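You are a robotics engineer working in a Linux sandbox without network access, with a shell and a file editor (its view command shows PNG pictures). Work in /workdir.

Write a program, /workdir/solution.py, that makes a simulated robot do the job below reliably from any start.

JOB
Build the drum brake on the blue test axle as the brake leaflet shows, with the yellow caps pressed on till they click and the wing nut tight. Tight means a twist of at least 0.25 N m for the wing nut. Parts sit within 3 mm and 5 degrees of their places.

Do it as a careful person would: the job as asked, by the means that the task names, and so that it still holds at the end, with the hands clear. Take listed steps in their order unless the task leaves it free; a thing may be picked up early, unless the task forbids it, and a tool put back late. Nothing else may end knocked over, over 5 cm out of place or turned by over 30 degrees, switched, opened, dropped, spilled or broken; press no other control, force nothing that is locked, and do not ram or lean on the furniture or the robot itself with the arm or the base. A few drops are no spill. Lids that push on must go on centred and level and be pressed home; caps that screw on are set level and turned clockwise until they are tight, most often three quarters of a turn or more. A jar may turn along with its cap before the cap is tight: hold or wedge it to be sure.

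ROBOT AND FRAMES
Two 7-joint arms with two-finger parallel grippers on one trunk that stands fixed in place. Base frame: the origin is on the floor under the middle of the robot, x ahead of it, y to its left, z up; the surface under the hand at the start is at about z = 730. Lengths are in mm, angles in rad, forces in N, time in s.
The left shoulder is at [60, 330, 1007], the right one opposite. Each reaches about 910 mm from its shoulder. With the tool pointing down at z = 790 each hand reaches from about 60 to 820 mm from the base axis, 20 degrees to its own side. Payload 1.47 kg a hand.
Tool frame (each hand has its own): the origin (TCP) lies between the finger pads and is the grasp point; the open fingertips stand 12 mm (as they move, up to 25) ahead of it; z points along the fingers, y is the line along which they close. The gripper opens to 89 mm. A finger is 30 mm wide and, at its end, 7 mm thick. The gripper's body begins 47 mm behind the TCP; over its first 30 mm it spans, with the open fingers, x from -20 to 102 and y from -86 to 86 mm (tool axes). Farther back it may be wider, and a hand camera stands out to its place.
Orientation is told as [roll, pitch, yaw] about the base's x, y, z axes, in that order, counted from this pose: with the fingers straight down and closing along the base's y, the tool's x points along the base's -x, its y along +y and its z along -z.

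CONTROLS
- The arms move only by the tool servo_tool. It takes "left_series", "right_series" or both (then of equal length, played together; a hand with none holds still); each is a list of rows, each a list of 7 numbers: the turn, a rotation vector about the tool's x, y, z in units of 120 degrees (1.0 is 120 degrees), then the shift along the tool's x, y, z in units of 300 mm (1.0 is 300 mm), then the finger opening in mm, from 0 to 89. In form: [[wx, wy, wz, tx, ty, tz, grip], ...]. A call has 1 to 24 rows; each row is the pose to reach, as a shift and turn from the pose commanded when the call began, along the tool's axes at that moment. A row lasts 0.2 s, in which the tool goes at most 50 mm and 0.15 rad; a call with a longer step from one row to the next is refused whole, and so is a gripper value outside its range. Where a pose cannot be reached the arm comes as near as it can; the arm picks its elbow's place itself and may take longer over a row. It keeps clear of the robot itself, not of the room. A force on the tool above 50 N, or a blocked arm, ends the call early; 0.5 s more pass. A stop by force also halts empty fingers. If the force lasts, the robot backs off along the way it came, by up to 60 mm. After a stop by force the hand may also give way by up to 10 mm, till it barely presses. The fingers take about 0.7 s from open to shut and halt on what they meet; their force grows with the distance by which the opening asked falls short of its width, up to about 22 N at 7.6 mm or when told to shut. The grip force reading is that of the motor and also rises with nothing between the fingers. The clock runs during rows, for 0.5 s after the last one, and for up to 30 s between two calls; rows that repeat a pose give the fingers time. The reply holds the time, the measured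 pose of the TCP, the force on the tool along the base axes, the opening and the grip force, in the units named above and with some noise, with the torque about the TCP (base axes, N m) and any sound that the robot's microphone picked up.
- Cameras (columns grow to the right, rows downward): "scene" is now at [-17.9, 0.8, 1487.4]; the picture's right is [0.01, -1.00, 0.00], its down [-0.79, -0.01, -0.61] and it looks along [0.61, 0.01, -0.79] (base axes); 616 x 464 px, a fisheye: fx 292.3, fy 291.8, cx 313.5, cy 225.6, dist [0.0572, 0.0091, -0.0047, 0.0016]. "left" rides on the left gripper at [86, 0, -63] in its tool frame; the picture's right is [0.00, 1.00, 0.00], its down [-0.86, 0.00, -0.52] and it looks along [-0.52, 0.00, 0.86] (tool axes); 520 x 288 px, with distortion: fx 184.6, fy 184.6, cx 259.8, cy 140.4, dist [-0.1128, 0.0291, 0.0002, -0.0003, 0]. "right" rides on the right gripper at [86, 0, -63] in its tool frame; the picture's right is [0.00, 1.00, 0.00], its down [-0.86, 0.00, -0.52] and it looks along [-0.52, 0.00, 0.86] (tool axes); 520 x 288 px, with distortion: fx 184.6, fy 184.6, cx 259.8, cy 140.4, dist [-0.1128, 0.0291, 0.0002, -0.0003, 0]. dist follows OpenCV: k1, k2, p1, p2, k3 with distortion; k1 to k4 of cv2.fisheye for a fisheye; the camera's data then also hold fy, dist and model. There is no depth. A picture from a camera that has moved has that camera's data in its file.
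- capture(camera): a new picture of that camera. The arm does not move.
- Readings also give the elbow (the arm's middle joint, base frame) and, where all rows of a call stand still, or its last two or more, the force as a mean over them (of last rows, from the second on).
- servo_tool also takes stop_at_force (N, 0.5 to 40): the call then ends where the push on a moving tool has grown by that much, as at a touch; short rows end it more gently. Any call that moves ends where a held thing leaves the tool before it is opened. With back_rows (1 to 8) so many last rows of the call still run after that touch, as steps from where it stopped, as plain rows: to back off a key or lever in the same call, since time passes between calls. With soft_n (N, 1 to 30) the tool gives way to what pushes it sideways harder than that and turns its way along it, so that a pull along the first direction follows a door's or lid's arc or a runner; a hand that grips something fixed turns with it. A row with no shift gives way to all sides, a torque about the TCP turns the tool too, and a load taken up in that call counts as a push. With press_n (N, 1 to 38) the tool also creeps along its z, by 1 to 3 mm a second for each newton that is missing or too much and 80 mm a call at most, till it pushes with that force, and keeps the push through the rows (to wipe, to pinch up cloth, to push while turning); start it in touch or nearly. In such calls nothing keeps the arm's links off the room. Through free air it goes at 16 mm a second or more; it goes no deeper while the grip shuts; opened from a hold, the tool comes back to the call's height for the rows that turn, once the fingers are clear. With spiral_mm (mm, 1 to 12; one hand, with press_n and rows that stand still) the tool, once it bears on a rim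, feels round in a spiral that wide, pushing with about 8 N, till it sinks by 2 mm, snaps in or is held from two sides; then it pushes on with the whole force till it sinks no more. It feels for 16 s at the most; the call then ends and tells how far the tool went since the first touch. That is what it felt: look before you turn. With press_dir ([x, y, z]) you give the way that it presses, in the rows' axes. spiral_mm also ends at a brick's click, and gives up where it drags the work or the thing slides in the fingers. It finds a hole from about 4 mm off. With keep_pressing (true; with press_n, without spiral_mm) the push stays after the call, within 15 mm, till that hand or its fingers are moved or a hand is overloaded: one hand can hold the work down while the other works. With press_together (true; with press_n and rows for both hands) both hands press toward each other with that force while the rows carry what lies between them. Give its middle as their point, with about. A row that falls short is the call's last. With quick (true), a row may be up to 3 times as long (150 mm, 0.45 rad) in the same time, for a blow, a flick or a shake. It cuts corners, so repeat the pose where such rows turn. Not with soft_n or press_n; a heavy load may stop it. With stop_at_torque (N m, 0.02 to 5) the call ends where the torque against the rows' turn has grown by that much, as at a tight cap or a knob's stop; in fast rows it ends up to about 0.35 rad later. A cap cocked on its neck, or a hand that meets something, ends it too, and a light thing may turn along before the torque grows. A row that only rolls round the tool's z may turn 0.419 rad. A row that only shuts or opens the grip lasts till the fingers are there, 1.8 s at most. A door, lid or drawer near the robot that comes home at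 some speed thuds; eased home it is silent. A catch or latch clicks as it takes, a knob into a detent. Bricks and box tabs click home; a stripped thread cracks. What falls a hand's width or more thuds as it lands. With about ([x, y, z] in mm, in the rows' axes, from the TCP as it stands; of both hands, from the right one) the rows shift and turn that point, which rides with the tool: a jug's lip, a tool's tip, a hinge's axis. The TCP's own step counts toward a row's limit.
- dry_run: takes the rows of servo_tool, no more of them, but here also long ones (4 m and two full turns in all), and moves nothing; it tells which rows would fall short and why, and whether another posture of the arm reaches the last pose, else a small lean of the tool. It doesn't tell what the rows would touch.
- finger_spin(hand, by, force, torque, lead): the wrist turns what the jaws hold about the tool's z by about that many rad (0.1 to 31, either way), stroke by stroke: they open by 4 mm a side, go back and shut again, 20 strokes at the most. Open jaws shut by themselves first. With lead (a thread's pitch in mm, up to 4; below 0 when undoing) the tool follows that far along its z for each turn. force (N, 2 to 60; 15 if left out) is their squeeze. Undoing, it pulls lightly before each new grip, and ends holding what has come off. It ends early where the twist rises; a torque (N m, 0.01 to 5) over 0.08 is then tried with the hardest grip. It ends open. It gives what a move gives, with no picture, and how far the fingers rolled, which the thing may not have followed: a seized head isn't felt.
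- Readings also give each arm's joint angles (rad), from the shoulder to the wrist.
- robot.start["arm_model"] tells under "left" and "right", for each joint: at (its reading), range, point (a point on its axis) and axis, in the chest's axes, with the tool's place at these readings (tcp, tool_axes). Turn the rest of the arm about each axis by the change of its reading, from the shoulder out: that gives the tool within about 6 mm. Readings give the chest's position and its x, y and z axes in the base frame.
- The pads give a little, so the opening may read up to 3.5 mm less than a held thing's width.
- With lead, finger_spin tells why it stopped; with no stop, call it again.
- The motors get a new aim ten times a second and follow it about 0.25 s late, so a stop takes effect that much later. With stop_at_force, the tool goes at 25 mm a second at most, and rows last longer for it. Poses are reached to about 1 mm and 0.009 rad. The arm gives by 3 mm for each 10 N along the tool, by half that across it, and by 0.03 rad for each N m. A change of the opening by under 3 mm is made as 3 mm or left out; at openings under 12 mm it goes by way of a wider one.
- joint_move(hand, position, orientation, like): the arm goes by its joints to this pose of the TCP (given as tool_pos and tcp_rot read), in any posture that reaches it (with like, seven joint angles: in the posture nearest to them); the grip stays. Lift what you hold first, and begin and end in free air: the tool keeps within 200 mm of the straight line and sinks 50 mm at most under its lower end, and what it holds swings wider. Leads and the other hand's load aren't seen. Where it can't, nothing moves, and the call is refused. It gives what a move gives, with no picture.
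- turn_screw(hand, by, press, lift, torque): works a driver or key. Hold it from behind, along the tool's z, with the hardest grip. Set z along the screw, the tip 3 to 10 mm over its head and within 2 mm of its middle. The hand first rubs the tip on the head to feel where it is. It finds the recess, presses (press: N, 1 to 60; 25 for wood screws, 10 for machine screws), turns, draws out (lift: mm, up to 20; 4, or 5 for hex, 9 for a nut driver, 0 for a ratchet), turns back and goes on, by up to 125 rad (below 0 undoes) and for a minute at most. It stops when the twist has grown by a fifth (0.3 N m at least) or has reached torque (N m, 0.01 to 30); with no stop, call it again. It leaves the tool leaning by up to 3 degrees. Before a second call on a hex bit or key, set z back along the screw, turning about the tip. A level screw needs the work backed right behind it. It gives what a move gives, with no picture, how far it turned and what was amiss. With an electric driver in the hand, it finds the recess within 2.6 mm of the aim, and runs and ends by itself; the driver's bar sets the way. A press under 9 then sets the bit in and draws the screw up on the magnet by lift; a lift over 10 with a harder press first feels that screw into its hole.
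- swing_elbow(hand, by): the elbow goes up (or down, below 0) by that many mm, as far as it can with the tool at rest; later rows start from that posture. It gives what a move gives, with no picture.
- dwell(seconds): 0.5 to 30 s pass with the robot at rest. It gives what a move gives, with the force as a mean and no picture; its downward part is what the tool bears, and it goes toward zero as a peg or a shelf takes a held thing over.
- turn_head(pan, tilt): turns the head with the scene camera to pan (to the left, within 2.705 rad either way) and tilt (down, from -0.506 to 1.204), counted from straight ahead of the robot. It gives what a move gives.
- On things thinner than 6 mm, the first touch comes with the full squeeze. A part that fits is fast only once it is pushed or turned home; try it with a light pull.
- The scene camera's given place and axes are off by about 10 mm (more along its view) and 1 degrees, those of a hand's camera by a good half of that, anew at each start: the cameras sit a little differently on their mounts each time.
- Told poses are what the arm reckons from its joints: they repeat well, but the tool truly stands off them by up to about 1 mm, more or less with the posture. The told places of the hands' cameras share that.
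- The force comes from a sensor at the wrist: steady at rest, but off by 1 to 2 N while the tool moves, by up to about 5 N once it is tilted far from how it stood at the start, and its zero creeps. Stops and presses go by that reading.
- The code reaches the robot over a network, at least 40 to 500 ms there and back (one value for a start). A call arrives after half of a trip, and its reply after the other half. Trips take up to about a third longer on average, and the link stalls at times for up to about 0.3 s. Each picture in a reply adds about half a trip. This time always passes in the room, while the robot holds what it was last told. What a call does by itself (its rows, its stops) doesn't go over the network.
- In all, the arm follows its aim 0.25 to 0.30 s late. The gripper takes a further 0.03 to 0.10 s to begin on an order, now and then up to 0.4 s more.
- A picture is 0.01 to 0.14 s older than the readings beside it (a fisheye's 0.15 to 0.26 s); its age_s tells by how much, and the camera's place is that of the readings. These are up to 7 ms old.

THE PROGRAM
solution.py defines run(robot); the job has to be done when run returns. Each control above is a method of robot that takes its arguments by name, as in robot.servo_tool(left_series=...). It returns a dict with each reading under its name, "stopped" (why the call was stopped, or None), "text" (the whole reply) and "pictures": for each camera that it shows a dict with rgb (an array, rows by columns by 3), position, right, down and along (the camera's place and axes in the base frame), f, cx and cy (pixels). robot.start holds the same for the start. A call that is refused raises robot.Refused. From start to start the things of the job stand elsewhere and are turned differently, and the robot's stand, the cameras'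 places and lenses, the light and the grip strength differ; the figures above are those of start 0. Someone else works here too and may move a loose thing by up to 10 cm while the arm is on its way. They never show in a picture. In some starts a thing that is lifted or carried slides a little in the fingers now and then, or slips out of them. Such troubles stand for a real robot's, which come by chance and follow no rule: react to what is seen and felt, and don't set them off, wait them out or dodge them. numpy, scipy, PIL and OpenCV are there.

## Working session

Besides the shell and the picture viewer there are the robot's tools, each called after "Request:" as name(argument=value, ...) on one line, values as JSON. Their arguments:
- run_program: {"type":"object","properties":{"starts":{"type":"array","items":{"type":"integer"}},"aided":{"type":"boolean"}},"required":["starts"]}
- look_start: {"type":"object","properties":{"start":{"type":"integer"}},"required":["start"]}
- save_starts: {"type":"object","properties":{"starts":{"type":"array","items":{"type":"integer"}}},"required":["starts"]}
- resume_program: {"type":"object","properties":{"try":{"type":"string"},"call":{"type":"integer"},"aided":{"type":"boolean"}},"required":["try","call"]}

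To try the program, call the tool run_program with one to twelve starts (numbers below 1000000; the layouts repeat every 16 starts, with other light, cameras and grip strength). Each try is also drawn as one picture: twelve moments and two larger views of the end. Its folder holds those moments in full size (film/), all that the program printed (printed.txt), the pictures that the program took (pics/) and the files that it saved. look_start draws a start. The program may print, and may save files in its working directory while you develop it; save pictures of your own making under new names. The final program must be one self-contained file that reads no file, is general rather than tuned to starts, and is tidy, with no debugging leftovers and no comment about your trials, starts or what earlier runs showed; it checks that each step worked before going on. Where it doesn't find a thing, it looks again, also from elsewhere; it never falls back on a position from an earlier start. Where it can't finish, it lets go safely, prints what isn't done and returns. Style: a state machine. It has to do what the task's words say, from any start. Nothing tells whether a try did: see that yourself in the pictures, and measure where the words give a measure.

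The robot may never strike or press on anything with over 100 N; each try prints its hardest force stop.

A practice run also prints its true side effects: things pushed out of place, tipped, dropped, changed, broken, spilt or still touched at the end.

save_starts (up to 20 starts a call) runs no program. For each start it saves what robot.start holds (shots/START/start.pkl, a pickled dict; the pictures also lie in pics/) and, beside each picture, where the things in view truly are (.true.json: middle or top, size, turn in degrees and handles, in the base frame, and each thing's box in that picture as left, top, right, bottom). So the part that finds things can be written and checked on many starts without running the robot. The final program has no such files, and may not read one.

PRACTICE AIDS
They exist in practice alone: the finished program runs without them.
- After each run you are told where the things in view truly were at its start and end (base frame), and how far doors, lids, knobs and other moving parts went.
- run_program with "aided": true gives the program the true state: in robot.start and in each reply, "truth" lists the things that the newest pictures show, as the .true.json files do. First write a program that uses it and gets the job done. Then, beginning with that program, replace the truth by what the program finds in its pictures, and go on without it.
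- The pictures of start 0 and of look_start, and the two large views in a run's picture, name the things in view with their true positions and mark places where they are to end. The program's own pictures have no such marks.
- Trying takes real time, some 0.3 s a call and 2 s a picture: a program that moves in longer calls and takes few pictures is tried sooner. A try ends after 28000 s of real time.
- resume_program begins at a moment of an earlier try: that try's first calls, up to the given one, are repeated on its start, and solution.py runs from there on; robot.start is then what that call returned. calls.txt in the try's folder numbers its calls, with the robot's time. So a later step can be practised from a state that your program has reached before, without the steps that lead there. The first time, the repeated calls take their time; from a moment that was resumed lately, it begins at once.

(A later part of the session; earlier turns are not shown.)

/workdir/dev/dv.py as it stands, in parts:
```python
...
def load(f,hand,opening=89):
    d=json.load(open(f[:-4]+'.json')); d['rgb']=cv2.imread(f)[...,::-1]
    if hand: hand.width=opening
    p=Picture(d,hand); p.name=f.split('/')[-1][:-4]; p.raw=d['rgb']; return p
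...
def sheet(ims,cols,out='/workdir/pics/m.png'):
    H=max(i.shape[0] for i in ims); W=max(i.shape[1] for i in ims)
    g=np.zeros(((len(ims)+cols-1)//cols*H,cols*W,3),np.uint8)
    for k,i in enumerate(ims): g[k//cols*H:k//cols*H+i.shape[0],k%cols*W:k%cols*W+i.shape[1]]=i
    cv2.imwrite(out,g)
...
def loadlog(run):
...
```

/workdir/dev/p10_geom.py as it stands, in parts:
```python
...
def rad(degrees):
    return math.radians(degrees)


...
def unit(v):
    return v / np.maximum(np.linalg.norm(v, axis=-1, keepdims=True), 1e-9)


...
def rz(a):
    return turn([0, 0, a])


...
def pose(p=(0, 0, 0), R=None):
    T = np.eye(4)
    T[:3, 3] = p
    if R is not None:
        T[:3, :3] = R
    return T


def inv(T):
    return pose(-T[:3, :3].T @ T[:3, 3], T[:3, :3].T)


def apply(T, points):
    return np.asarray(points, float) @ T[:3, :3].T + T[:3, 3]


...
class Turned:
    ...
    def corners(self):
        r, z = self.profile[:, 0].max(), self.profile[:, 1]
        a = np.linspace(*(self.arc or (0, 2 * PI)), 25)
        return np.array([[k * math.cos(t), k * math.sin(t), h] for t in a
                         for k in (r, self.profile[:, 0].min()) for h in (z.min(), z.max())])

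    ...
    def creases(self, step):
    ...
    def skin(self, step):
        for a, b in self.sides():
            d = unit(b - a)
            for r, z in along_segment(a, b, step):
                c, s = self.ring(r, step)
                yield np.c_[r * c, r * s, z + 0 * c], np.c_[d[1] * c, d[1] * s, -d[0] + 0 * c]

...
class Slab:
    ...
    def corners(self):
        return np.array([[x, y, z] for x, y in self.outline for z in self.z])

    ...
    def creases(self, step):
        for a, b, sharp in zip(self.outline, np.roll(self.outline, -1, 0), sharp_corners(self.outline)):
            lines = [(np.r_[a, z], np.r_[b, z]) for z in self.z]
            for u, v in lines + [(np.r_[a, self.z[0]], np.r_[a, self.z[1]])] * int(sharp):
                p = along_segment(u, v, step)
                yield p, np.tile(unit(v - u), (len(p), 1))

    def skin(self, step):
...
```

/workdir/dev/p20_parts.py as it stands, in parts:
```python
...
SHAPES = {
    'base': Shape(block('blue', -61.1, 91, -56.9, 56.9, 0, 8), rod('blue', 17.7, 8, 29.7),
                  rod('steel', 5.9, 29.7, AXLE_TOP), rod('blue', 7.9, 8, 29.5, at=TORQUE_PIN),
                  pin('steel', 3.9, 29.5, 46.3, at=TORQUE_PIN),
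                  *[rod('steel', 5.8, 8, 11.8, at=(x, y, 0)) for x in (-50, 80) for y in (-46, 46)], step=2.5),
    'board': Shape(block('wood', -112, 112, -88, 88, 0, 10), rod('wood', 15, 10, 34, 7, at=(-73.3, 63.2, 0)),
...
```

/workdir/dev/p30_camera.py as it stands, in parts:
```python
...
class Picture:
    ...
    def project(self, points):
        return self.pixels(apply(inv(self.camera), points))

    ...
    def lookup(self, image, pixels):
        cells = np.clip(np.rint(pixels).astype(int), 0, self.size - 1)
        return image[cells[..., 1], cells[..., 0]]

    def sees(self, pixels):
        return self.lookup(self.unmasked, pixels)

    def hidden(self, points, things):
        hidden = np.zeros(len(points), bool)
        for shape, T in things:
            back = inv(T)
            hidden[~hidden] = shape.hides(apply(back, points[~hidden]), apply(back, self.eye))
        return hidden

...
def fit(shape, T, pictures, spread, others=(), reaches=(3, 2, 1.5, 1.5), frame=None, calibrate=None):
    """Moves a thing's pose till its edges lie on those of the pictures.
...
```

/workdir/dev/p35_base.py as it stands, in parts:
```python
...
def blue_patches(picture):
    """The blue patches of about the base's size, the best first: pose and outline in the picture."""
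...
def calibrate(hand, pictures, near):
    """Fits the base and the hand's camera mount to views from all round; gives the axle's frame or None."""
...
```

Request:
run_program(starts=[128,129,130,131,132,133,134,135])

```text
start 128: the program ran to its end; ended at 105 s after 99 calls; force stops 0; side effects: none; picture: runs/020_start128/film.png
truly, at the start (base frame, mm): backing plate middle [354.0, 282.0, 749.0], turned 97.0 degrees; brake cam middle [375.0, 116.0, 752.0], turned 75.0 degrees; leading shoe middle [314.0, -53.0, 741.0], turned -180.0 degrees; trailing shoe middle [334.0, -175.0, 741.0], turned -5.0 degrees; return spring middle [528.0, 171.0, 735.0], turned 45.0 degrees; return spring middle [452.0, -276.0, 745.0], turned -153.0 degrees; link plate middle [523.0, -154.0, 749.0], turned -91.0 degrees; axle sleeve middle [590.0, 21.0, 744.0], turned 95.0 degrees; brake drum middle [564.0, 301.0, 756.0], turned -96.0 degrees; axle washer middle [524.0, -91.0, 749.0], turned -91.0 degrees; pin cap middle [674.0, -294.0, 736.0], turned -129.0 degrees; pin cap middle [376.0, -319.0, 736.0], turned 67.0 degrees; wing nut middle [596.0, -311.0, 744.0], turned 92.0 degrees; brake parts board middle [523.0, -179.0, 747.0], turned -91.0 degrees; brake leaflet middle [769.0, -9.0, 863.0], turned -86.0 degrees
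truly, at the end (base frame, mm): backing plate middle [354.0, 282.0, 749.0], turned 97.0 degrees; brake cam middle [375.0, 116.0, 752.0], turned 75.0 degrees; leading shoe middle [314.0, -53.0, 741.0], turned -180.0 degrees; trailing shoe middle [334.0, -175.0, 741.0], turned -5.0 degrees; return spring middle [528.0, 171.0, 735.0], turned 45.0 degrees; return spring middle [452.0, -276.0, 745.0], turned -153.0 degrees; axle sleeve middle [590.0, 21.0, 744.0], turned 95.0 degrees; brake drum middle [564.0, 301.0, 756.0], turned -96.0 degrees; axle washer middle [524.0, -91.0, 749.0], turned -91.0 degrees; pin cap middle [674.0, -294.0, 736.0], turned -129.0 degrees; pin cap middle [376.0, -319.0, 736.0], turned 67.0 degrees; wing nut middle [596.0, -311.0, 744.0], turned 92.0 degrees; red tape gun middle [443.0, 492.0, 759.0], turned 5.0 degrees; brown carton right wall middle [420.0, 685.0, 734.0], turned to 2.0 degrees (shut 90.0, open 0.0); brown carton back bottom flap middle [331.0, 720.0, 741.0], turned to 0.0 degrees (shut 90.0, open 0.0); brown carton back wall middle [420.0, 720.0, 741.0], turned to 178.0 degrees (shut 90.0, open 0.0)
truly, parts that move: brown carton right bottom flap turns from 90 (shut) to 0 (open) degrees: -0 at the start, -0 to -0 on the way, -0 at the end; brown carton right wall turns from 90 (shut) to 0 (open) degrees: 2 at the start, 2 to 2 on the way, 2 at the end; brown carton back bottom flap turns from 90 (shut) to 0 (open) degrees: 0 at the start, 0 to 0 on the way, 0 at the end; brown carton back wall turns from 90 (shut) to 0 (open) degrees: 178 at the start, 178 to 178 on the way, 178 at the end; brown carton right top flap turns from 90 (shut) to 0 (open) degrees: -0 at the start, -0 to -0 on the way, -0 at the end; brown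 carton back top flap turns from 90 (shut) to 0 (open) degrees: 0 at the start, 0 to 0 on the way, 0 at the end
left [460.29  49.64 730.  ] -89.72 [ 2.17  0.57 -4.68] [ 0.31  0.44 -0.21]
right [459.25  50.86 730.  ] -90.04 [0.46 7.14 0.6 ] [ 0.2  -0.18  0.84]

start 129: the program ran to its end; ended at 107 s after 99 calls; force stops 0; side effects: none; picture: runs/020_start129/film.png
truly, at the start (base frame, mm): backing plate middle [285.0, 145.0, 749.0], turned -176.0 degrees; brake cam middle [551.0, 111.0, 752.0], turned 50.0 degrees; leading shoe middle [263.0, -149.0, 741.0], turned 96.0 degrees; trailing shoe middle [271.0, -10.0, 741.0], turned 137.0 degrees; return spring middle [323.0, -319.0, 735.0], turned 112.0 degrees; return spring middle [524.0, -96.0, 735.0], turned -32.0 degrees; link plate middle [467.0, -218.0, 749.0], turned -85.0 degrees; axle sleeve middle [342.0, -228.0, 744.0], turned -160.0 degrees; brake drum middle [458.0, 144.0, 756.0], turned 90.0 degrees; axle washer middle [461.0, -155.0, 749.0], turned -85.0 degrees; pin cap middle [228.0, -260.0, 736.0], turned 130.0 degrees; pin cap middle [512.0, -280.0, 746.0], turned -83.0 degrees; wing nut middle [455.0, 0.0, 750.0], turned -22.0 degrees; brake parts board middle [469.0, -242.0, 747.0], turned -85.0 degrees
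truly, at the end (base frame, mm): backing plate middle [285.0, 145.0, 749.0], turned -176.0 degrees; brake cam middle [551.0, 111.0, 752.0], turned 50.0 degrees; leading shoe middle [263.0, -149.0, 741.0], turned 96.0 degrees; trailing shoe middle [271.0, -10.0, 741.0], turned 137.0 degrees; return spring middle [323.0, -319.0, 735.0], turned 112.0 degrees; return spring middle [524.0, -96.0, 735.0], turned -32.0 degrees; link plate middle [467.0, -218.0, 749.0], turned -85.0 degrees; axle sleeve middle [342.0, -228.0, 744.0], turned -160.0 degrees; brake drum middle [458.0, 144.0, 756.0], turned 90.0 degrees; axle washer middle [461.0, -155.0, 749.0], turned -85.0 degrees; pin cap middle [512.0, -280.0, 746.0], turned -83.0 degrees; wing nut middle [455.0, 0.0, 750.0], turned -22.0 degrees; red tape gun middle [394.0, 442.0, 759.0], turned 5.0 degrees; brown carton right wall middle [370.0, 635.0, 734.0], turned to 2.0 degrees (shut 90.0, open 0.0); brown carton back bottom flap middle [281.0, 670.0, 741.0], turned to 0.0 degrees (shut 90.0, open 0.0); brown carton back wall middle [370.0, 670.0, 741.0], turned to 178.0 degrees (shut 90.0, open 0.0)
truly, parts that move: brown carton right bottom flap turns from 90 (shut) to 0 (open) degrees: -0 at the start, -0 to -0 on the way, -0 at the end; brown carton right wall turns from 90 (shut) to 0 (open) degrees: 2 at the start, 2 to 2 on the way, 2 at the end; brown carton back bottom flap turns from 90 (shut) to 0 (open) degrees: 0 at the start, 0 to 0 on the way, 0 at the end; brown carton right top flap turns from 90 (shut) to 0 (open) degrees: -0 at the start, -0 to -0 on the way, -0 at the end; brown carton back wall turns from 90 (shut) to 0 (open) degrees: 178 at the start, 178 to 178 on the way, 178 at the end
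left [409.36  -0.03 730.  ] -89.85 [6.44 3.31 1.53] [0.34 0.32 0.12]
right [409.88   0.42 730.  ] -90.46 [3.71 4.56 0.27] [ 0.28 -0.15  0.59]

start 130: the program ran to its end; ended at 112 s after 99 calls; force stops 0; side effects: none; picture: runs/020_start130/film.png
truly, at the start (base frame, mm): backing plate middle [279.0, 188.0, 749.0], turned 80.0 degrees; brake cam middle [192.0, -69.0, 752.0], turned -92.0 degrees; leading shoe middle [271.0, -321.0, 741.0], turned 145.0 degrees; trailing shoe middle [266.0, 9.0, 741.0], turned -169.0 degrees; return spring middle [260.0, -167.0, 735.0], turned 159.0 degrees; return spring middle [274.0, -89.0, 735.0], turned -156.0 degrees; link plate middle [478.0, -214.0, 749.0], turned -88.0 degrees; axle sleeve middle [406.0, -234.0, 754.0], turned 132.0 degrees; brake drum middle [495.0, 194.0, 756.0], turned -23.0 degrees; axle washer middle [476.0, -151.0, 749.0], turned -88.0 degrees; pin cap middle [416.0, -380.0, 736.0], turned -132.0 degrees; pin cap middle [434.0, -29.0, 744.0], turned -93.0 degrees; wing nut middle [360.0, -320.0, 742.0], turned -123.0 degrees; brake leaflet middle [719.0, -73.0, 863.0], turned -87.0 degrees; brake parts board middle [478.0, -239.0, 747.0], turned -88.0 degrees
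truly, at the end (base frame, mm): backing plate middle [279.0, 188.0, 749.0], turned 80.0 degrees; brake cam middle [192.0, -69.0, 752.0], turned -92.0 degrees; leading shoe middle [271.0, -321.0, 741.0], turned 145.0 degrees; trailing shoe middle [266.0, 9.0, 741.0], turned -169.0 degrees; return spring middle [260.0, -167.0, 735.0], turned 159.0 degrees; return spring middle [274.0, -89.0, 735.0], turned -156.0 degrees; link plate middle [478.0, -214.0, 749.0], turned -88.0 degrees; axle sleeve middle [406.0, -234.0, 754.0], turned 132.0 degrees; brake drum middle [495.0, 194.0, 756.0], turned -23.0 degrees; axle washer middle [476.0, -151.0, 749.0], turned -88.0 degrees; pin cap middle [416.0, -380.0, 736.0], turned -132.0 degrees; pin cap middle [434.0, -29.0, 744.0], turned -93.0 degrees; wing nut middle [360.0, -320.0, 742.0], turned -123.0 degrees; red tape gun middle [393.0, 442.0, 759.0], turned 5.0 degrees; brown carton right wall middle [370.0, 635.0, 734.0], turned to 2.0 degrees (shut 90.0, open 0.0); brown carton back bottom flap middle [281.0, 670.0, 741.0], turned to 0.0 degrees (shut 90.0, open 0.0)
truly, parts that move: brown carton right wall turns from 90 (shut) to 0 (open) degrees: 2 at the start, 2 to 2 on the way, 2 at the end; brown carton back bottom flap turns from 90 (shut) to 0 (open) degrees: 0 at the start, 0 to 0 on the way, 0 at the end; brown carton right top flap turns from 90 (shut) to 0 (open) degrees: -0 at the start, -0 to -0 on the way, -0 at the end; brown carton right bottom flap turns from 90 (shut) to 0 (open) degrees: -0 at the start, -0 to -0 on the way, -0 at the end; brown carton back wall turns from 90 (shut) to 0 (open) degrees: 178 at the start, 178 to 178 on the way, 178 at the end
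left [409.84   1.08 730.  ] -90.32 [ 1.4   0.81 -0.29] [-0.38  0.31  0.23]
right [410.33   0.64 730.  ] -90.46 [ 3.49  6.83 -8.41] [-0.36  0.59  0.86]

start 131: the program ran to its end; ended at 113 s after 99 calls; force stops 0; side effects: none; picture: runs/020_start131/film.png
truly, at the start (base frame, mm): backing plate middle [273.0, 309.0, 749.0], turned -47.0 degrees; brake cam middle [243.0, -181.0, 752.0], turned -53.0 degrees; leading shoe middle [262.0, -251.0, 741.0], turned 80.0 degrees; trailing shoe middle [235.0, 97.0, 741.0], turned 3.0 degrees; return spring middle [558.0, 120.0, 735.0], turned -89.0 degrees; return spring middle [466.0, 87.0, 743.0], turned 155.0 degrees; link plate middle [445.0, -110.0, 749.0], turned -88.0 degrees; axle sleeve middle [527.0, 267.0, 744.0], turned 130.0 degrees; brake drum middle [472.0, 375.0, 756.0], turned -101.0 degrees; axle washer middle [443.0, -47.0, 749.0], turned -88.0 degrees; pin cap middle [528.0, 79.0, 736.0], turned 89.0 degrees; pin cap middle [388.0, 56.0, 744.0], turned 17.0 degrees; wing nut middle [614.0, -141.0, 742.0], turned 127.0 degrees; brake parts board middle [446.0, -135.0, 747.0], turned -88.0 degrees; brake leaflet middle [721.0, 154.0, 863.0], turned -95.0 degrees
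truly, at the end (base frame, mm): backing plate middle [273.0, 309.0, 749.0], turned -47.0 degrees; brake cam middle [243.0, -181.0, 752.0], turned -53.0 degrees; leading shoe middle [262.0, -251.0, 741.0], turned 80.0 degrees; trailing shoe middle [235.0, 97.0, 741.0], turned 3.0 degrees; return spring middle [558.0, 120.0, 735.0], turned -89.0 degrees; return spring middle [466.0, 87.0, 743.0], turned 155.0 degrees; axle sleeve middle [527.0, 267.0, 744.0], turned 130.0 degrees; brake drum middle [472.0, 375.0, 756.0], turned -101.0 degrees; axle washer middle [443.0, -47.0, 749.0], turned -88.0 degrees; pin cap middle [528.0, 79.0, 736.0], turned 89.0 degrees; wing nut middle [614.0, -141.0, 742.0], turned 127.0 degrees; red tape gun middle [393.0, 542.0, 759.0], turned 5.0 degrees; brown carton right wall middle [370.0, 735.0, 734.0], turned to 2.0 degrees (shut 90.0, open 0.0); brake parts board middle [446.0, -135.0, 747.0], turned -88.0 degrees; brown carton back bottom flap middle [281.0, 770.0, 741.0], turned to 0.0 degrees (shut 90.0, open 0.0); brown carton right top flap middle [455.0, 735.0, 734.0], turned to -0.0 degrees (shut 90.0, open 0.0)
truly, parts that move: brown carton right bottom flap turns from 90 (shut) to 0 (open) degrees: -0 at the start, -0 to -0 on the way, -0 at the end; brown carton right wall turns from 90 (shut) to 0 (open) degrees: 2 at the start, 2 to 2 on the way, 2 at the end; brown carton back bottom flap turns from 90 (shut) to 0 (open) degrees: 0 at the start, 0 to 0 on the way, 0 at the end; brown carton back wall turns from 90 (shut) to 0 (open) degrees: 178 at the start, 178 to 178 on the way, 178 at the end; brown carton right top flap turns from 90 (shut) to 0 (open) degrees: -0 at the start, -0 to -0 on the way, -0 at the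 end
left [410.57 100.18 729.99] -90.02 [1.91 4.6  8.87] [-0.52  0.42  0.31]
right [411.27 100.01 730.  ] -90.12 [-2.36 -3.92 -2.05] [-0.23  0.49 -0.12]

start 132: the program ran to its end; ended at 108 s after 99 calls; force stops 0; side effects: none; picture: runs/020_start132/film.png
truly, at the start (base frame, mm): backing plate middle [447.0, 206.0, 749.0], turned 129.0 degrees; brake cam middle [725.0, -264.0, 762.0], turned 96.0 degrees; leading shoe middle [440.0, -258.0, 741.0], turned 1.0 degrees; trailing shoe middle [475.0, -110.0, 741.0], turned -117.0 degrees; return spring middle [732.0, 74.0, 735.0], turned -2.0 degrees; return spring middle [641.0, -286.0, 745.0], turned -26.0 degrees; link plate middle [660.0, -210.0, 749.0], turned -90.0 degrees; axle sleeve middle [780.0, -295.0, 744.0], turned 173.0 degrees; brake drum middle [682.0, 245.0, 756.0], turned -118.0 degrees; axle washer middle [660.0, -147.0, 749.0], turned -90.0 degrees; pin cap middle [535.0, -370.0, 736.0], turned -33.0 degrees; pin cap middle [519.0, -250.0, 736.0], turned 124.0 degrees; wing nut middle [866.0, -242.0, 742.0], turned -71.0 degrees; brake parts board middle [660.0, -235.0, 747.0], turned -90.0 degrees
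truly, at the end (base frame, mm): backing plate middle [447.0, 206.0, 749.0], turned 129.0 degrees; brake cam middle [725.0, -264.0, 762.0], turned 96.0 degrees; leading shoe middle [440.0, -258.0, 741.0], turned 1.0 degrees; trailing shoe middle [475.0, -110.0, 741.0], turned -117.0 degrees; return spring middle [732.0, 74.0, 735.0], turned -2.0 degrees; return spring middle [641.0, -286.0, 745.0], turned -26.0 degrees; link plate middle [660.0, -210.0, 749.0], turned -90.0 degrees; axle sleeve middle [780.0, -295.0, 744.0], turned 173.0 degrees; brake drum middle [682.0, 245.0, 756.0], turned -118.0 degrees; pin cap middle [535.0, -370.0, 736.0], turned -33.0 degrees; pin cap middle [519.0, -250.0, 736.0], turned 124.0 degrees; brown carton back bottom flap middle [481.0, 670.0, 741.0], turned to 0.0 degrees (shut 90.0, open 0.0); red tape gun middle [593.0, 442.0, 759.0], turned 5.0 degrees; brown carton right wall middle [570.0, 635.0, 734.0], turned to 2.0 degrees (shut 90.0, open 0.0)
truly, parts that move: brown carton right bottom flap turns from 90 (shut) to 0 (open) degrees: -0 at the start, -0 to -0 on the way, -0 at the end; brown carton back bottom flap turns from 90 (shut) to 0 (open) degrees: 0 at the start, 0 to 0 on the way, 0 at the end; brown carton right wall turns from 90 (shut) to 0 (open) degrees: 2 at the start, 2 to 2 on the way, 2 at the end; brown carton back wall turns from 90 (shut) to 0 (open) degrees: 178 at the start, 178 to 178 on the way, 178 at the end; brown carton right top flap turns from 90 (shut) to 0 (open) degrees: -0 at the start, -0 to -0 on the way, -0 at the end
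left [609.49  -0.21 730.  ] -89.65 [1.92 3.33 6.16] [-0.07  0.26  0.03]
right [610.05  -0.37 730.  ] -90.19 [4.07 1.89 2.31] [-0.28 -0.07  0.33]

start 133: the program ran to its end; ended at 103 s after 99 calls; force stops 0; side effects: none; picture: runs/020_start133/film.png
truly, at the start (base frame, mm): backing plate middle [370.0, 152.0, 749.0], turned 10.0 degrees; brake cam middle [689.0, -394.0, 752.0], turned 136.0 degrees; leading shoe middle [337.0, -366.0, 741.0], turned 99.0 degrees; trailing shoe middle [373.0, -113.0, 741.0], turned 156.0 degrees; return spring middle [301.0, -175.0, 735.0], turned -87.0 degrees; return spring middle [478.0, -79.0, 743.0], turned 9.0 degrees; link plate middle [513.0, -275.0, 749.0], turned -92.0 degrees; axle sleeve middle [497.0, 27.0, 744.0], turned 101.0 degrees; brake drum middle [541.0, 123.0, 756.0], turned -91.0 degrees; axle washer middle [515.0, -212.0, 749.0], turned -92.0 degrees; pin cap middle [613.0, -55.0, 736.0], turned 118.0 degrees; pin cap middle [310.0, -269.0, 736.0], turned -162.0 degrees; wing nut middle [621.0, -130.0, 742.0], turned 70.0 degrees; brake parts board middle [512.0, -300.0, 747.0], turned -92.0 degrees
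truly, at the end (base frame, mm): backing plate middle [370.0, 152.0, 749.0], turned 10.0 degrees; brake cam middle [689.0, -394.0, 752.0], turned 136.0 degrees; leading shoe middle [337.0, -366.0, 741.0], turned 99.0 degrees; trailing shoe middle [373.0, -113.0, 741.0], turned 156.0 degrees; return spring middle [301.0, -175.0, 735.0], turned -87.0 degrees; return spring middle [478.0, -79.0, 743.0], turned 9.0 degrees; link plate middle [513.0, -275.0, 749.0], turned -92.0 degrees; axle sleeve middle [497.0, 27.0, 744.0], turned 101.0 degrees; brake drum middle [541.0, 123.0, 756.0], turned -91.0 degrees; axle washer middle [515.0, -212.0, 749.0], turned -92.0 degrees; pin cap middle [613.0, -55.0, 736.0], turned 118.0 degrees; pin cap middle [310.0, -269.0, 736.0], turned -162.0 degrees; wing nut middle [621.0, -130.0, 742.0], turned 70.0 degrees; red tape gun middle [493.0, 392.0, 759.0], turned 5.0 degrees; brown carton back bottom flap middle [381.0, 620.0, 741.0], turned to 0.0 degrees (shut 90.0, open 0.0); brown carton right wall middle [470.0, 585.0, 734.0], turned to 2.0 degrees (shut 90.0, open 0.0)
truly, parts that move: brown carton right bottom flap turns from 90 (shut) to 0 (open) degrees: -0 at the start, -0 to -0 on the way, -0 at the end; brown carton back bottom flap turns from 90 (shut) to 0 (open) degrees: 0 at the start, 0 to 0 on the way, 0 at the end; brown carton back wall turns from 90 (shut) to 0 (open) degrees: 178 at the start, 178 to 178 on the way, 178 at the end; brown carton right wall turns from 90 (shut) to 0 (open) degrees: 2 at the start, 2 to 2 on the way, 2 at the end; brown carton right top flap turns from 90 (shut) to 0 (open) degrees: -0 at the start, -0 to -0 on the way, -0 at the end
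left [510.39 -50.45 730.  ] -89.57 [ 3.84  1.04 15.57] [-0.01  0.2  -0.12]
right [510.02 -49.59 730.  ] -89.9 [ 0.35 -0.51  2.75] [ 0.34 -0.13  0.21]

start 134: the program ran to its end; ended at 98 s after 99 calls; force stops 0; side effects: none; picture: runs/020_start134/film.png
truly, at the start (base frame, mm): backing plate middle [324.0, 310.0, 749.0], turned 101.0 degrees; brake cam middle [487.0, 168.0, 760.0], turned 99.0 degrees; leading shoe middle [332.0, -161.0, 741.0], turned 82.0 degrees; trailing shoe middle [326.0, -63.0, 741.0], turned 60.0 degrees; return spring middle [391.0, 107.0, 740.0], turned 174.0 degrees; return spring middle [315.0, 58.0, 735.0], turned -107.0 degrees; link plate middle [522.0, -51.0, 749.0], turned -91.0 degrees; axle sleeve middle [505.0, 266.0, 744.0], turned 35.0 degrees; brake drum middle [524.0, 368.0, 756.0], turned -179.0 degrees; axle washer middle [524.0, 12.0, 749.0], turned -91.0 degrees; pin cap middle [578.0, -95.0, 746.0], turned -82.0 degrees; pin cap middle [455.0, -214.0, 736.0], turned 4.0 degrees; wing nut middle [473.0, 103.0, 750.0], turned -99.0 degrees; brake parts board middle [522.0, -76.0, 747.0], turned -91.0 degrees; brake leaflet middle [755.0, 227.0, 863.0], turned -89.0 degrees
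truly, at the end (base frame, mm): backing plate middle [324.0, 310.0, 749.0], turned 101.0 degrees; brake cam middle [487.0, 168.0, 760.0], turned 99.0 degrees; leading shoe middle [332.0, -161.0, 741.0], turned 82.0 degrees; trailing shoe middle [326.0, -63.0, 741.0], turned 60.0 degrees; return spring middle [391.0, 107.0, 740.0], turned 174.0 degrees; return spring middle [315.0, 58.0, 735.0], turned -107.0 degrees; axle sleeve middle [505.0, 266.0, 744.0], turned 35.0 degrees; brake drum middle [524.0, 368.0, 756.0], turned -179.0 degrees; axle washer middle [524.0, 12.0, 749.0], turned -91.0 degrees; pin cap middle [455.0, -214.0, 736.0], turned 4.0 degrees; wing nut middle [473.0, 103.0, 750.0], turned -99.0 degrees; red tape gun middle [444.0, 592.0, 759.0], turned 5.0 degrees
truly, parts that move: brown carton back bottom flap turns from 90 (shut) to 0 (open) degrees: 0 at the start, 0 to 0 on the way, 0 at the end; brown carton back wall turns from 90 (shut) to 0 (open) degrees: 178 at the start, 178 to 178 on the way, 178 at the end; brown carton right bottom flap turns from 90 (shut) to 0 (open) degrees: -0 at the start, -0 to -0 on the way, -0 at the end; brown carton right wall turns from 90 (shut) to 0 (open) degrees: 2 at the start, 2 to 2 on the way, 2 at the end; brown carton right top flap turns from 90 (shut) to 0 (open) degrees: -0 at the start, -0 to -0 on the way, -0 at the end
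left [460.45 150.82 729.99] -89.89 [-1.15  0.97  3.9 ] [ 0.17 -0.01  0.37]
right [459.93 150.19 730.  ] -90.21 [-6.68 -0.78 -0.35] [-0.2   0.39  0.2 ]

start 135: the program ran to its end; ended at 98 s after 99 calls; force stops 0; side effects: none; picture: runs/020_start135/film.png
truly, at the start (base frame, mm): backing plate middle [393.0, 234.0, 749.0], turned 82.0 degrees; brake cam middle [595.0, -6.0, 752.0], turned 117.0 degrees; leading shoe middle [365.0, -276.0, 741.0], turned -12.0 degrees; trailing shoe middle [372.0, 8.0, 741.0], turned -165.0 degrees; return spring middle [467.0, -24.0, 743.0], turned 169.0 degrees; return spring middle [451.0, -116.0, 735.0], turned 177.0 degrees; link plate middle [560.0, -210.0, 749.0], turned -90.0 degrees; axle sleeve middle [390.0, -362.0, 744.0], turned -117.0 degrees; brake drum middle [603.0, 227.0, 756.0], turned 64.0 degrees; axle washer middle [560.0, -147.0, 749.0], turned -90.0 degrees; pin cap middle [596.0, -236.0, 746.0], turned 11.0 degrees; pin cap middle [740.0, -251.0, 736.0], turned 116.0 degrees; wing nut middle [811.0, -285.0, 742.0], turned -150.0 degrees; brake parts board middle [560.0, -235.0, 747.0], turned -90.0 degrees
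truly, at the end (base frame, mm): backing plate middle [393.0, 234.0, 749.0], turned 82.0 degrees; brake cam middle [595.0, -6.0, 752.0], turned 117.0 degrees; leading shoe middle [365.0, -276.0, 741.0], turned -12.0 degrees; trailing shoe middle [372.0, 8.0, 741.0], turned -165.0 degrees; return spring middle [467.0, -24.0, 743.0], turned 169.0 degrees; return spring middle [451.0, -116.0, 735.0], turned 177.0 degrees; link plate middle [560.0, -210.0, 749.0], turned -90.0 degrees; axle sleeve middle [390.0, -362.0, 744.0], turned -117.0 degrees; brake drum middle [603.0, 227.0, 756.0], turned 64.0 degrees; pin cap middle [596.0, -236.0, 746.0], turned 11.0 degrees; pin cap middle [740.0, -251.0, 736.0], turned 116.0 degrees; wing nut middle [811.0, -285.0, 742.0], turned -150.0 degrees; red tape gun middle [493.0, 442.0, 759.0], turned 5.0 degrees; brown carton back bottom flap middle [381.0, 670.0, 741.0], turned to 0.0 degrees (shut 90.0, open 0.0); brown carton right wall middle [470.0, 635.0, 734.0], turned to 2.0 degrees (shut 90.0, open 0.0); brown carton back wall middle [470.0, 670.0, 741.0], turned to 178.0 degrees (shut 90.0, open 0.0)
truly, parts that move: brown carton right bottom flap turns from 90 (shut) to 0 (open) degrees: -0 at the start, -0 to -0 on the way, -0 at the end; brown carton back bottom flap turns from 90 (shut) to 0 (open) degrees: 0 at the start, 0 to 0 on the way, 0 at the end; brown carton back wall turns from 90 (shut) to 0 (open) degrees: 178 at the start, 178 to 178 on the way, 178 at the end; brown carton right wall turns from 90 (shut) to 0 (open) degrees: 2 at the start, 2 to 2 on the way, 2 at the end; brown carton right top flap turns from 90 (shut) to 0 (open) degrees: -0 at the start, -0 to -0 on the way, -0 at the end
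left [509.75   0.69 730.  ] -89.87 [ 1.34  1.95 -2.36] [ 0.32  0.44 -0.86]
right [511.51   0.42 730.  ] -89.47 [-2.29  0.38 -0.17] [ 0.08  1.11 -0.99]
```

```bash
cd /workdir/dev; cat >> dv.py <<'E'
NAMES={'backing plate':'plate','brake cam':'cam','leading shoe':'leading shoe','trailing shoe':'trailing shoe','return spring':'spring','link plate':'link','axle sleeve':'sleeve','brake drum':'drum','axle washer':'washer','pin cap':'cap','wing nut':'nut','brake parts board':'board'}
def truth(k):
    out={}
    for f in glob.glob(f'/workdir/shots/{k%16}/pics/*.true.json'):
        d=json.load(open(f))
        for t in (d if isinstance(d,list) else d.get('things',d)):
            if t['name'] in NAMES: out[(t['name'],tuple(t['centre']))]=t
    res=[]
    for t in out.values():
        kind=NAMES[t['name']]; R=rz(rad(t['yaw'])); res.append((kind,pose(np.array(t['centre'])-R@SHAPES[kind].middle,R),t))
    return res
def calibrated(run):
    H,P=loadlog(run); f='/workdir/dev/cache_%s.pkl'%run
    if os.path.exists(f): c=pickle.load(open(f,'rb'))
    else:
        near=blue_patches(P[0])[0][0][:3,3]; c={}
        for s in ('left','right'):
            A=calibrate(H[s],[p for p in P if p.side==s and p.tag=='calib'],near); c[s]=(A,H[s].mount,H[s].wood)
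        pickle.dump(c,open(f,'wb'))
    for s in c: H[s].axle,H[s].mount,H[s].wood=c[s]
    return H,P[1:]
E
cat > t7.py <<'E'
from dv import *
ims=[]
for k in range(128,136):
    H,P=calibrated(f'020_start{k}'); A=H['left'].axle
    x,y=np.meshgrid(np.arange(380,-330,-2.),np.arange(520,-520,-2.),indexing='ij'); G=np.dstack([x+A[0,3],y+A[1,3],0*x+730])
    best=np.full(x.shape,9.); col=np.zeros(x.shape+(3,))
    for p in P:
        uv=p.project(G); ok=p.sees(uv)&(unit(p.eye-G)[...,2]>0.6)&(apply(inv(p.camera),G)[...,2]>50)
        c=p.lookup(p.colours,uv); d=np.where(ok,np.hypot(c[...,0]/1.0,c[...,1]),9)
        up=d<best; best[up]=d[up]; col[up]=p.lookup(p.raw,uv)[up]
    ims.append(col[...,::-1].astype(np.uint8))
    if k<132: ims.append(np.dstack([np.clip(best*700,0,255).astype(np.uint8)]*3))
sheet(ims,3)
E
time python3 t7.py
```

```text
real	0m35.518s
user	0m34.863s
sys	0m0.602s
```

View /workdir/pics/m.png

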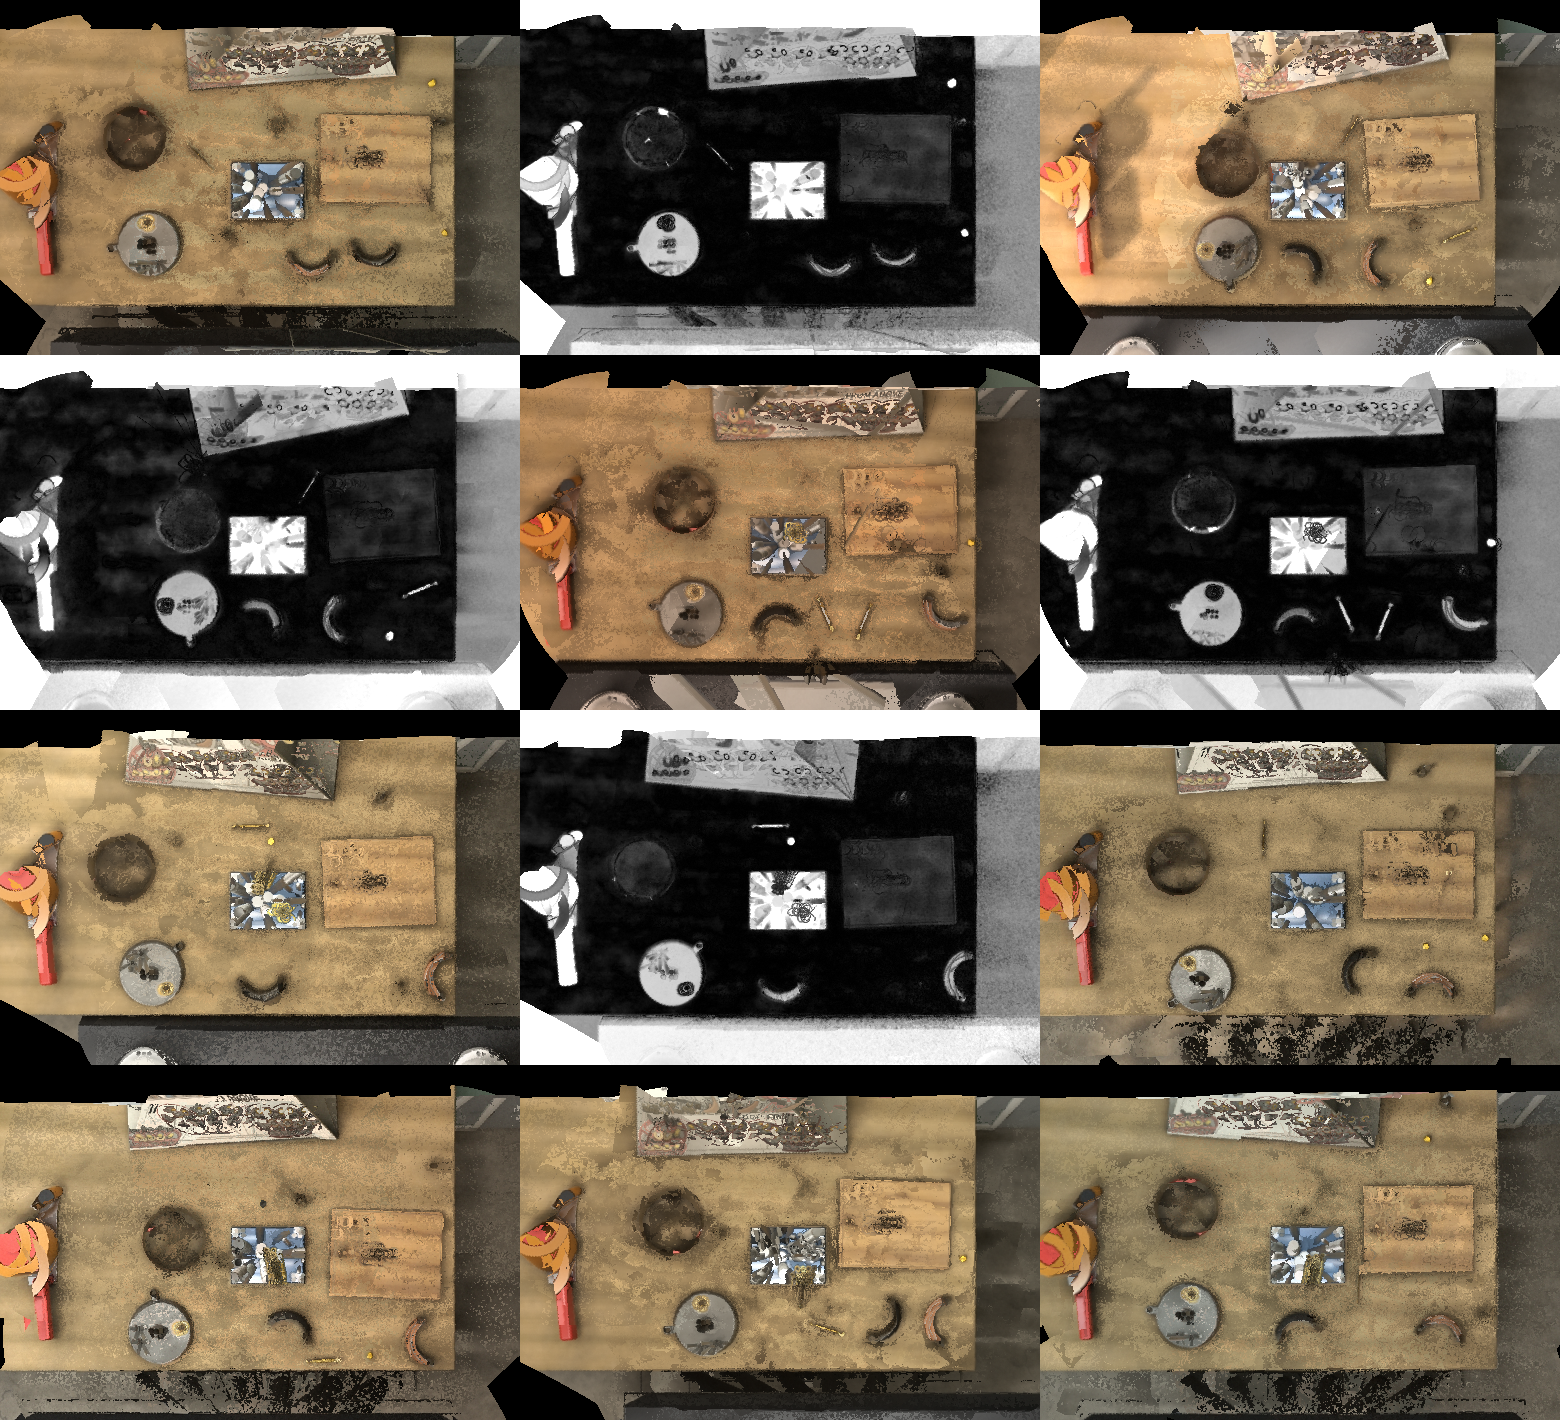

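```bash
cd /workdir/dev; cat > t8.py <<'E'
from dv import *
data={}
for k in range(128,136):
    H,P=calibrated(f'020_start{k}'); A=H['left'].axle
    tr=[(kind,T) for kind,T,t in truth(k) if t['tilt']<3]+[('base',A)]
    things=[(SHAPES[a],T) for a,T in tr]
    for kind,T in tr:
        s=SHAPES[kind]; c=apply(T,s.middle)
        ps=sorted([p for p in P if p.sees(p.project(c)) and apply(inv(p.camera),c)[2]>50],key=lambda p:np.linalg.norm(p.eye-c))[:4]
        oth=[(a,B) for a,B in things if B is not T and np.linalg.norm(B[:3,3]-c)<160]
        T2=fit(s,T,ps,[1.5,1.5,.3,.002,.002,.02],oth,(2,1.5))
        pts,nr,tones=s.skin
        for p in ps:
            W=apply(T2,pts); f=((nr@T2[:3,:3].T)*unit(p.eye-W)).sum(1); ok=(f>0.15)&p.sees(p.project(W))
            ok&=np.random.rand(len(f))<f*min(1,1500/len(f))
            ok[ok]=~p.hidden(W[ok],oth+[(s,T2)])
            col=p.lookup(p.colours,p.project(W[ok]))
            for t in set(tones[ok]): data.setdefault((kind,str(t)),[]).append((k,col[tones[ok]==t]))
pickle.dump(data,open('tones.pkl','wb'))
cols={'steel':(0,0,0),'blue':(255,0,0),'wood':(0,160,0),'brass':(0,170,200),'yellow':(0,230,255),'red':(0,0,255),'brown':(160,0,160),'dark':(200,200,0)}
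a=np.full((800,1600,3),255,np.uint8)
for (kind,t),v in sorted(data.items(),key=lambda e:e[0][1]):
    c=np.vstack([x for _,x in v]); q=np.percentile(c,[5,25,50,75,95],axis=0).T
    print('%-14s %-6s'%(kind,t),len(c),'u',q[0],'v',q[1],'l',q[2][::2])
    for x in c[np.random.permutation(len(c))[:700]]:
        cv2.circle(a,(int(350+x[0]*400),int(330-x[1]*330)),1,cols[t],-1); cv2.circle(a,(int(1400+x[2]*220),int(330-x[1]*330)),1,cols[t],-1)
cv2.imwrite('/workdir/pics/m.png',a)
E
time python3 t8.py
```

```text
base           blue   13777 u [-0.53 -0.44 -0.39 -0.34 -0.24] v [0.41 0.5  0.53 0.56 0.6 ] l [-0.69 -0.19  0.34]
plate          brass  210 u [-0.12 -0.05 -0.01  0.03  0.07] v [-0.34 -0.23 -0.14 -0.05  0.12] l [-0.28  0.2   0.53]
spring         brass  7471 u [-0.06  0.03  0.07  0.1   0.14] v [-0.72 -0.53 -0.4  -0.26 -0.03] l [-0.79 -0.34  0.19]
washer         brass  3635 u [0.06 0.09 0.1  0.11 0.13] v [-0.57 -0.51 -0.46 -0.37 -0.2 ] l [-0.55 -0.34  0.15]
leading shoe   brown  1828 u [-0.01  0.09  0.15  0.22  0.27] v [-0.17 -0.08 -0.01  0.06  0.17] l [-0.8  -0.27  0.07]
trailing shoe  dark   2074 u [-0.15 -0.12 -0.1  -0.07 -0.02] v [0.08 0.16 0.22 0.25 0.28] l [-1.37 -0.8  -0.15]
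link           dark   3518 u [-0.15 -0.1  -0.05  0.    0.07] v [-0.    0.09  0.17  0.23  0.28] l [-1.12 -0.56 -0.12]
drum           red    7331 u [0.03 0.31 0.45 0.55 0.74] v [-0.11  0.01  0.15  0.2   0.25] l [-1.3  -0.46 -0.03]
plate          steel  15350 u [-0.15 -0.14 -0.13 -0.13 -0.08] v [0.17 0.25 0.27 0.27 0.28] l [-0.29  0.18  0.42]
cam            steel  3451 u [-0.14 -0.11 -0.06  0.    0.06] v [-0.11  0.02  0.13  0.21  0.28] l [-1.2  -0.55  0.25]
leading shoe   steel  5790 u [-0.16 -0.14 -0.12 -0.1  -0.04] v [0.12 0.22 0.25 0.27 0.28] l [-0.77 -0.12  0.26]
trailing shoe  steel  5364 u [-0.16 -0.14 -0.13 -0.12 -0.06] v [0.14 0.24 0.26 0.27 0.28] l [-0.68 -0.04  0.31]
sleeve         steel  3982 u [-0.16 -0.13 -0.06  0.01  0.06] v [-0.08 -0.01  0.14  0.24  0.31] l [-1.33 -0.34  0.51]
base           steel  1270 u [-0.32 -0.18 -0.16 -0.14 -0.11] v [0.21 0.27 0.3  0.34 0.46] l [-0.65  0.18  0.62]
nut            steel  4203 u [-0.19 -0.15 -0.11 -0.03  0.02] v [-0.01  0.08  0.22  0.27  0.33] l [-0.89 -0.19  0.46]
board          wood   15909 u [0.03 0.05 0.07 0.09 0.11] v [-0.09 -0.07 -0.05 -0.03 -0.  ] l [-0.43 -0.04  0.18]
cap            yellow 4713 u [-0.09  0.01  0.04  0.06  0.11] v [-1.   -0.79 -0.65 -0.51 -0.28] l [-0.32  0.23  0.5 ]
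real	0m15.934s
user	0m14.630s
sys	0m1.249s
```

View /workdir/pics/m.png

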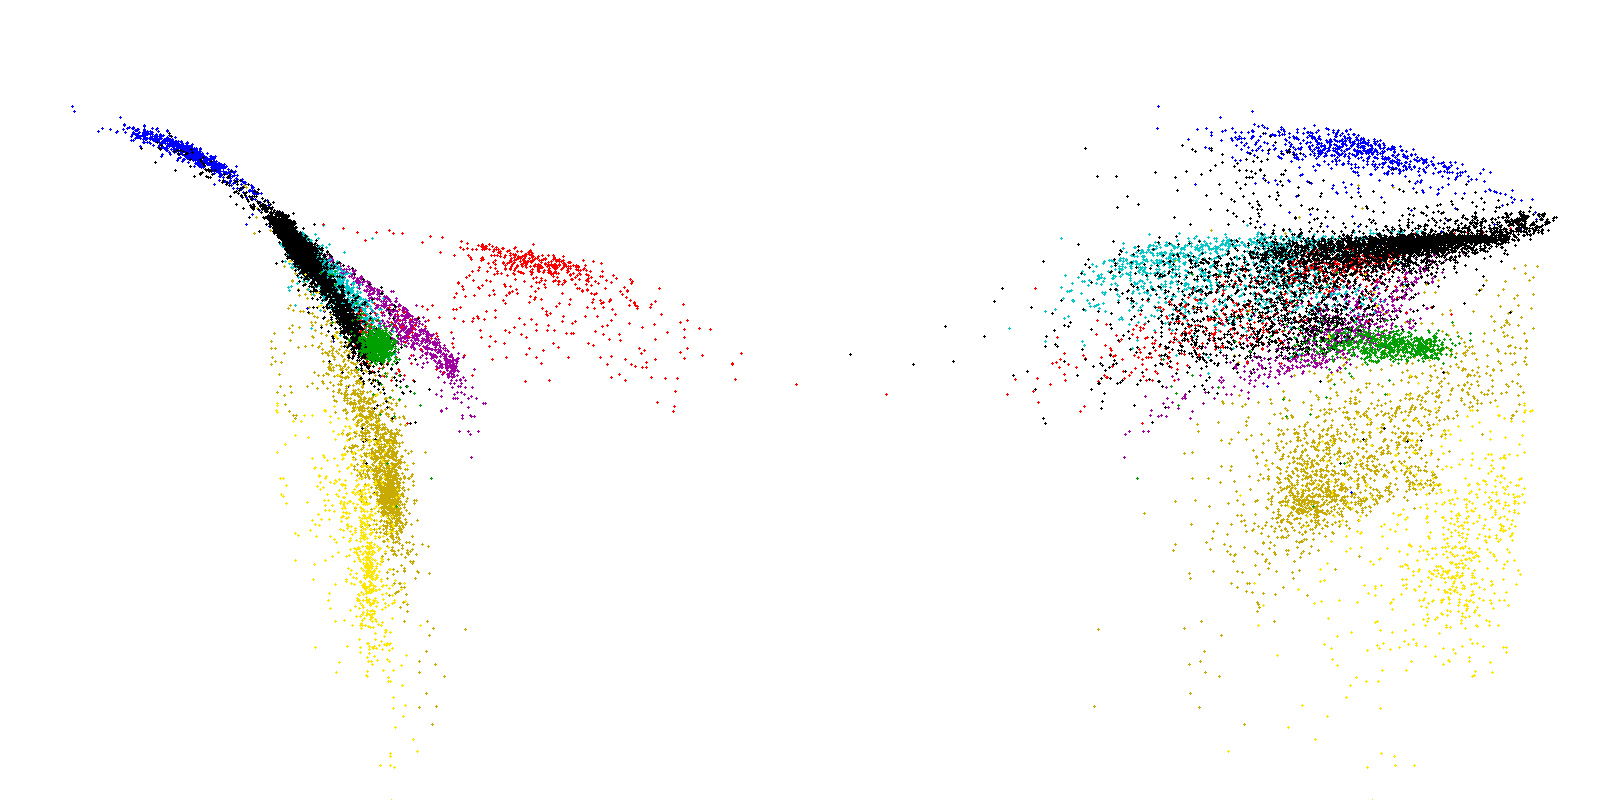

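```bash
cd /workdir/dev; cat > t9.py <<'E'
from dv import *
from scipy.spatial import ConvexHull
for name,s in SHAPES.items():
    if name in('base','board','trailing shoe'): continue
    g=ndimage.binary_dilation(s.grid); com=(np.argwhere(g).mean(0)+0.5-2)*s.CELL+s.low
    pts=np.vstack([s.skin[0],s.creases[0]]+[apply(o.T,o.corners()) for o in s.solids if isinstance(o,Slab)]); h=ConvexHull(pts); V=pts[h.vertices]-com
    N=h.equations[:,:3]; N=np.vstack([N,unit(np.random.randn(4000,3))]); Hh=(V@N.T).max(0); out=[]
    for i in np.argsort(Hh):
        near=N@N[i]>math.cos(rad(9))
        if Hh[i]<=Hh[near].min()+1e-6 and all(N[i]@d<math.cos(rad(25)) for d,_ in out): out.append((N[i],Hh[i]))
    if name in('cap','sleeve','drum','washer'): out=list({round(d[2],1):(d,hh) for d,hh in out}.values())
    print(name,'com',com,'mid',s.middle,'r %.0f'%s.radius,len(s.skin[0]),len(s.creases[0]),'\n   ','; '.join('%s %.1f'%(d,hh) for d,hh in out[:9]))
for k in range(16):
    for kind,T,t in truth(k):
        if t['tilt']>2: print(k,kind,t['tilt'],t['foot_top_z'],t['size'],end=' | ')
E
python3 t9.py
```

```text
plate com [1.41 1.96 3.88] mid [10.75  0.   19.2 ] r 79 3696 1044 
    [ 0.  0. -1.] 3.9; [ 0.   -0.27  0.96] 22.2; [ 0.55  0.84 -0.  ] 63.4; [ 0.72 -0.69  0.  ] 66.1
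cam com [ 0.02  0.02 23.82] mid [ 0.   0.  21.9] r 24 831 254 
    [0.96 0.   0.28] 9.2; [-0.96  0.    0.28] 9.3; [0.82 0.57 0.05] 9.6; [ 0.82 -0.57  0.05] 9.6; [-0.86 -0.51  0.07] 9.7; [-0.77  0.64  0.03] 9.7; [-0.  1.  0.] 9.7; [ 0. -1.  0.] 9.7; [ 0. -0.  1.] 20.0
leading shoe com [33.09 -0.94 10.7 ] mid [29.18  0.75 11.  ] r 57 2610 1006 
    [-0. -0. -1.] 10.7; [-0.  0.  1.] 11.1; [ 1.   -0.03  0.  ] 21.8; [-1.   -0.02 -0.  ] 28.8
spring com [0. 0. 0.] mid [0. 0. 0.] r 40 514 184 
    [-0.   -0.59  0.81] 4.6; [-0.    0.59  0.81] 4.6; [ 0.  0. -1.] 4.6; [-0.   -0.08  1.  ] 4.7; [ 0.    0.65 -0.76] 4.7; [ 0.   -0.65 -0.76] 4.7; [0.   1.   0.01] 5.5; [-0.   -1.    0.01] 5.5
link com [0.   0.   1.25] mid [0.   0.   1.35] r 22 348 296 
    [ 0. -0. -1.] 1.2; [0. 0. 1.] 1.5; [-0.    1.   -0.01] 8.5; [ 0.   -1.   -0.01] 8.5
cap com [-0.02 -0.02  6.24] mid [0. 0. 6.] r 9 447 148 
    [-0. -0.  1.] 5.8; [ 0.  0. -1.] 6.2; [0.79 0.61 0.  ] 7.3; [0.35 0.7  0.62] 7.8
sleeve com [ 0.01  0.01 14.  ] mid [ 0.   0.  13.9] r 18 898 146 
    [-0.68 -0.73  0.  ] 10.9; [-0.  0.  1.] 13.8; [ 0.  0. -1.] 14.0
drum com [-0.08 -0.07 23.78] mid [ 0.   0.  25.8] r 67 4306 1164 
    [ 0.  0. -1.] 23.8; [-0. -0.  1.] 27.8; [0.87 0.5  0.  ] 62.2
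washer com [-0.   -0.    1.25] mid [0.   0.   1.25] r 15 345 180 
    [-0.  0.  1.] 1.2; [ 0.  0. -1.] 1.2; [0.92 0.39 0.  ] 14.8
nut com [-0.02  0.04  8.5 ] mid [ 0.   0.  12.7] r 26 840 330 
    [-0.  0. -1.] 8.5; [-0.    0.84  0.54] 10.8; [ 0.   -0.84  0.54] 10.9; [-0.13  0.99  0.  ] 11.3; [0.38 0.92 0.  ] 11.3; [-0.13 -0.99 -0.  ] 11.4; [ 0.38 -0.92  0.  ] 11.4; [-0. -0.  1.] 16.9
0 nut 6 [728.0, 759.0] [50.0, 23.0, 25.0] | 6 spring 13 [727.0, 754.0] [79.0, 11.0, 10.0] | 7 spring 45 [727.0, 742.0] [79.0, 11.0, 10.0] | 8 cam 108 [734.0, 767.0] [20.0, 20.0, 44.0] | 10 cam 79 [724.0, 755.0] [20.0, 20.0, 44.0] | 10 sleeve 90 [726.0, 756.0] [22.0, 22.0, 28.0] | 13 spring 24 [726.0, 755.0] [79.0, 11.0, 10.0] | 14 spring 180 [730.0, 740.0] [79.0, 11.0, 10.0] | 15 spring 15 [726.0, 756.0] [79.0, 11.0, 10.0] | 
```

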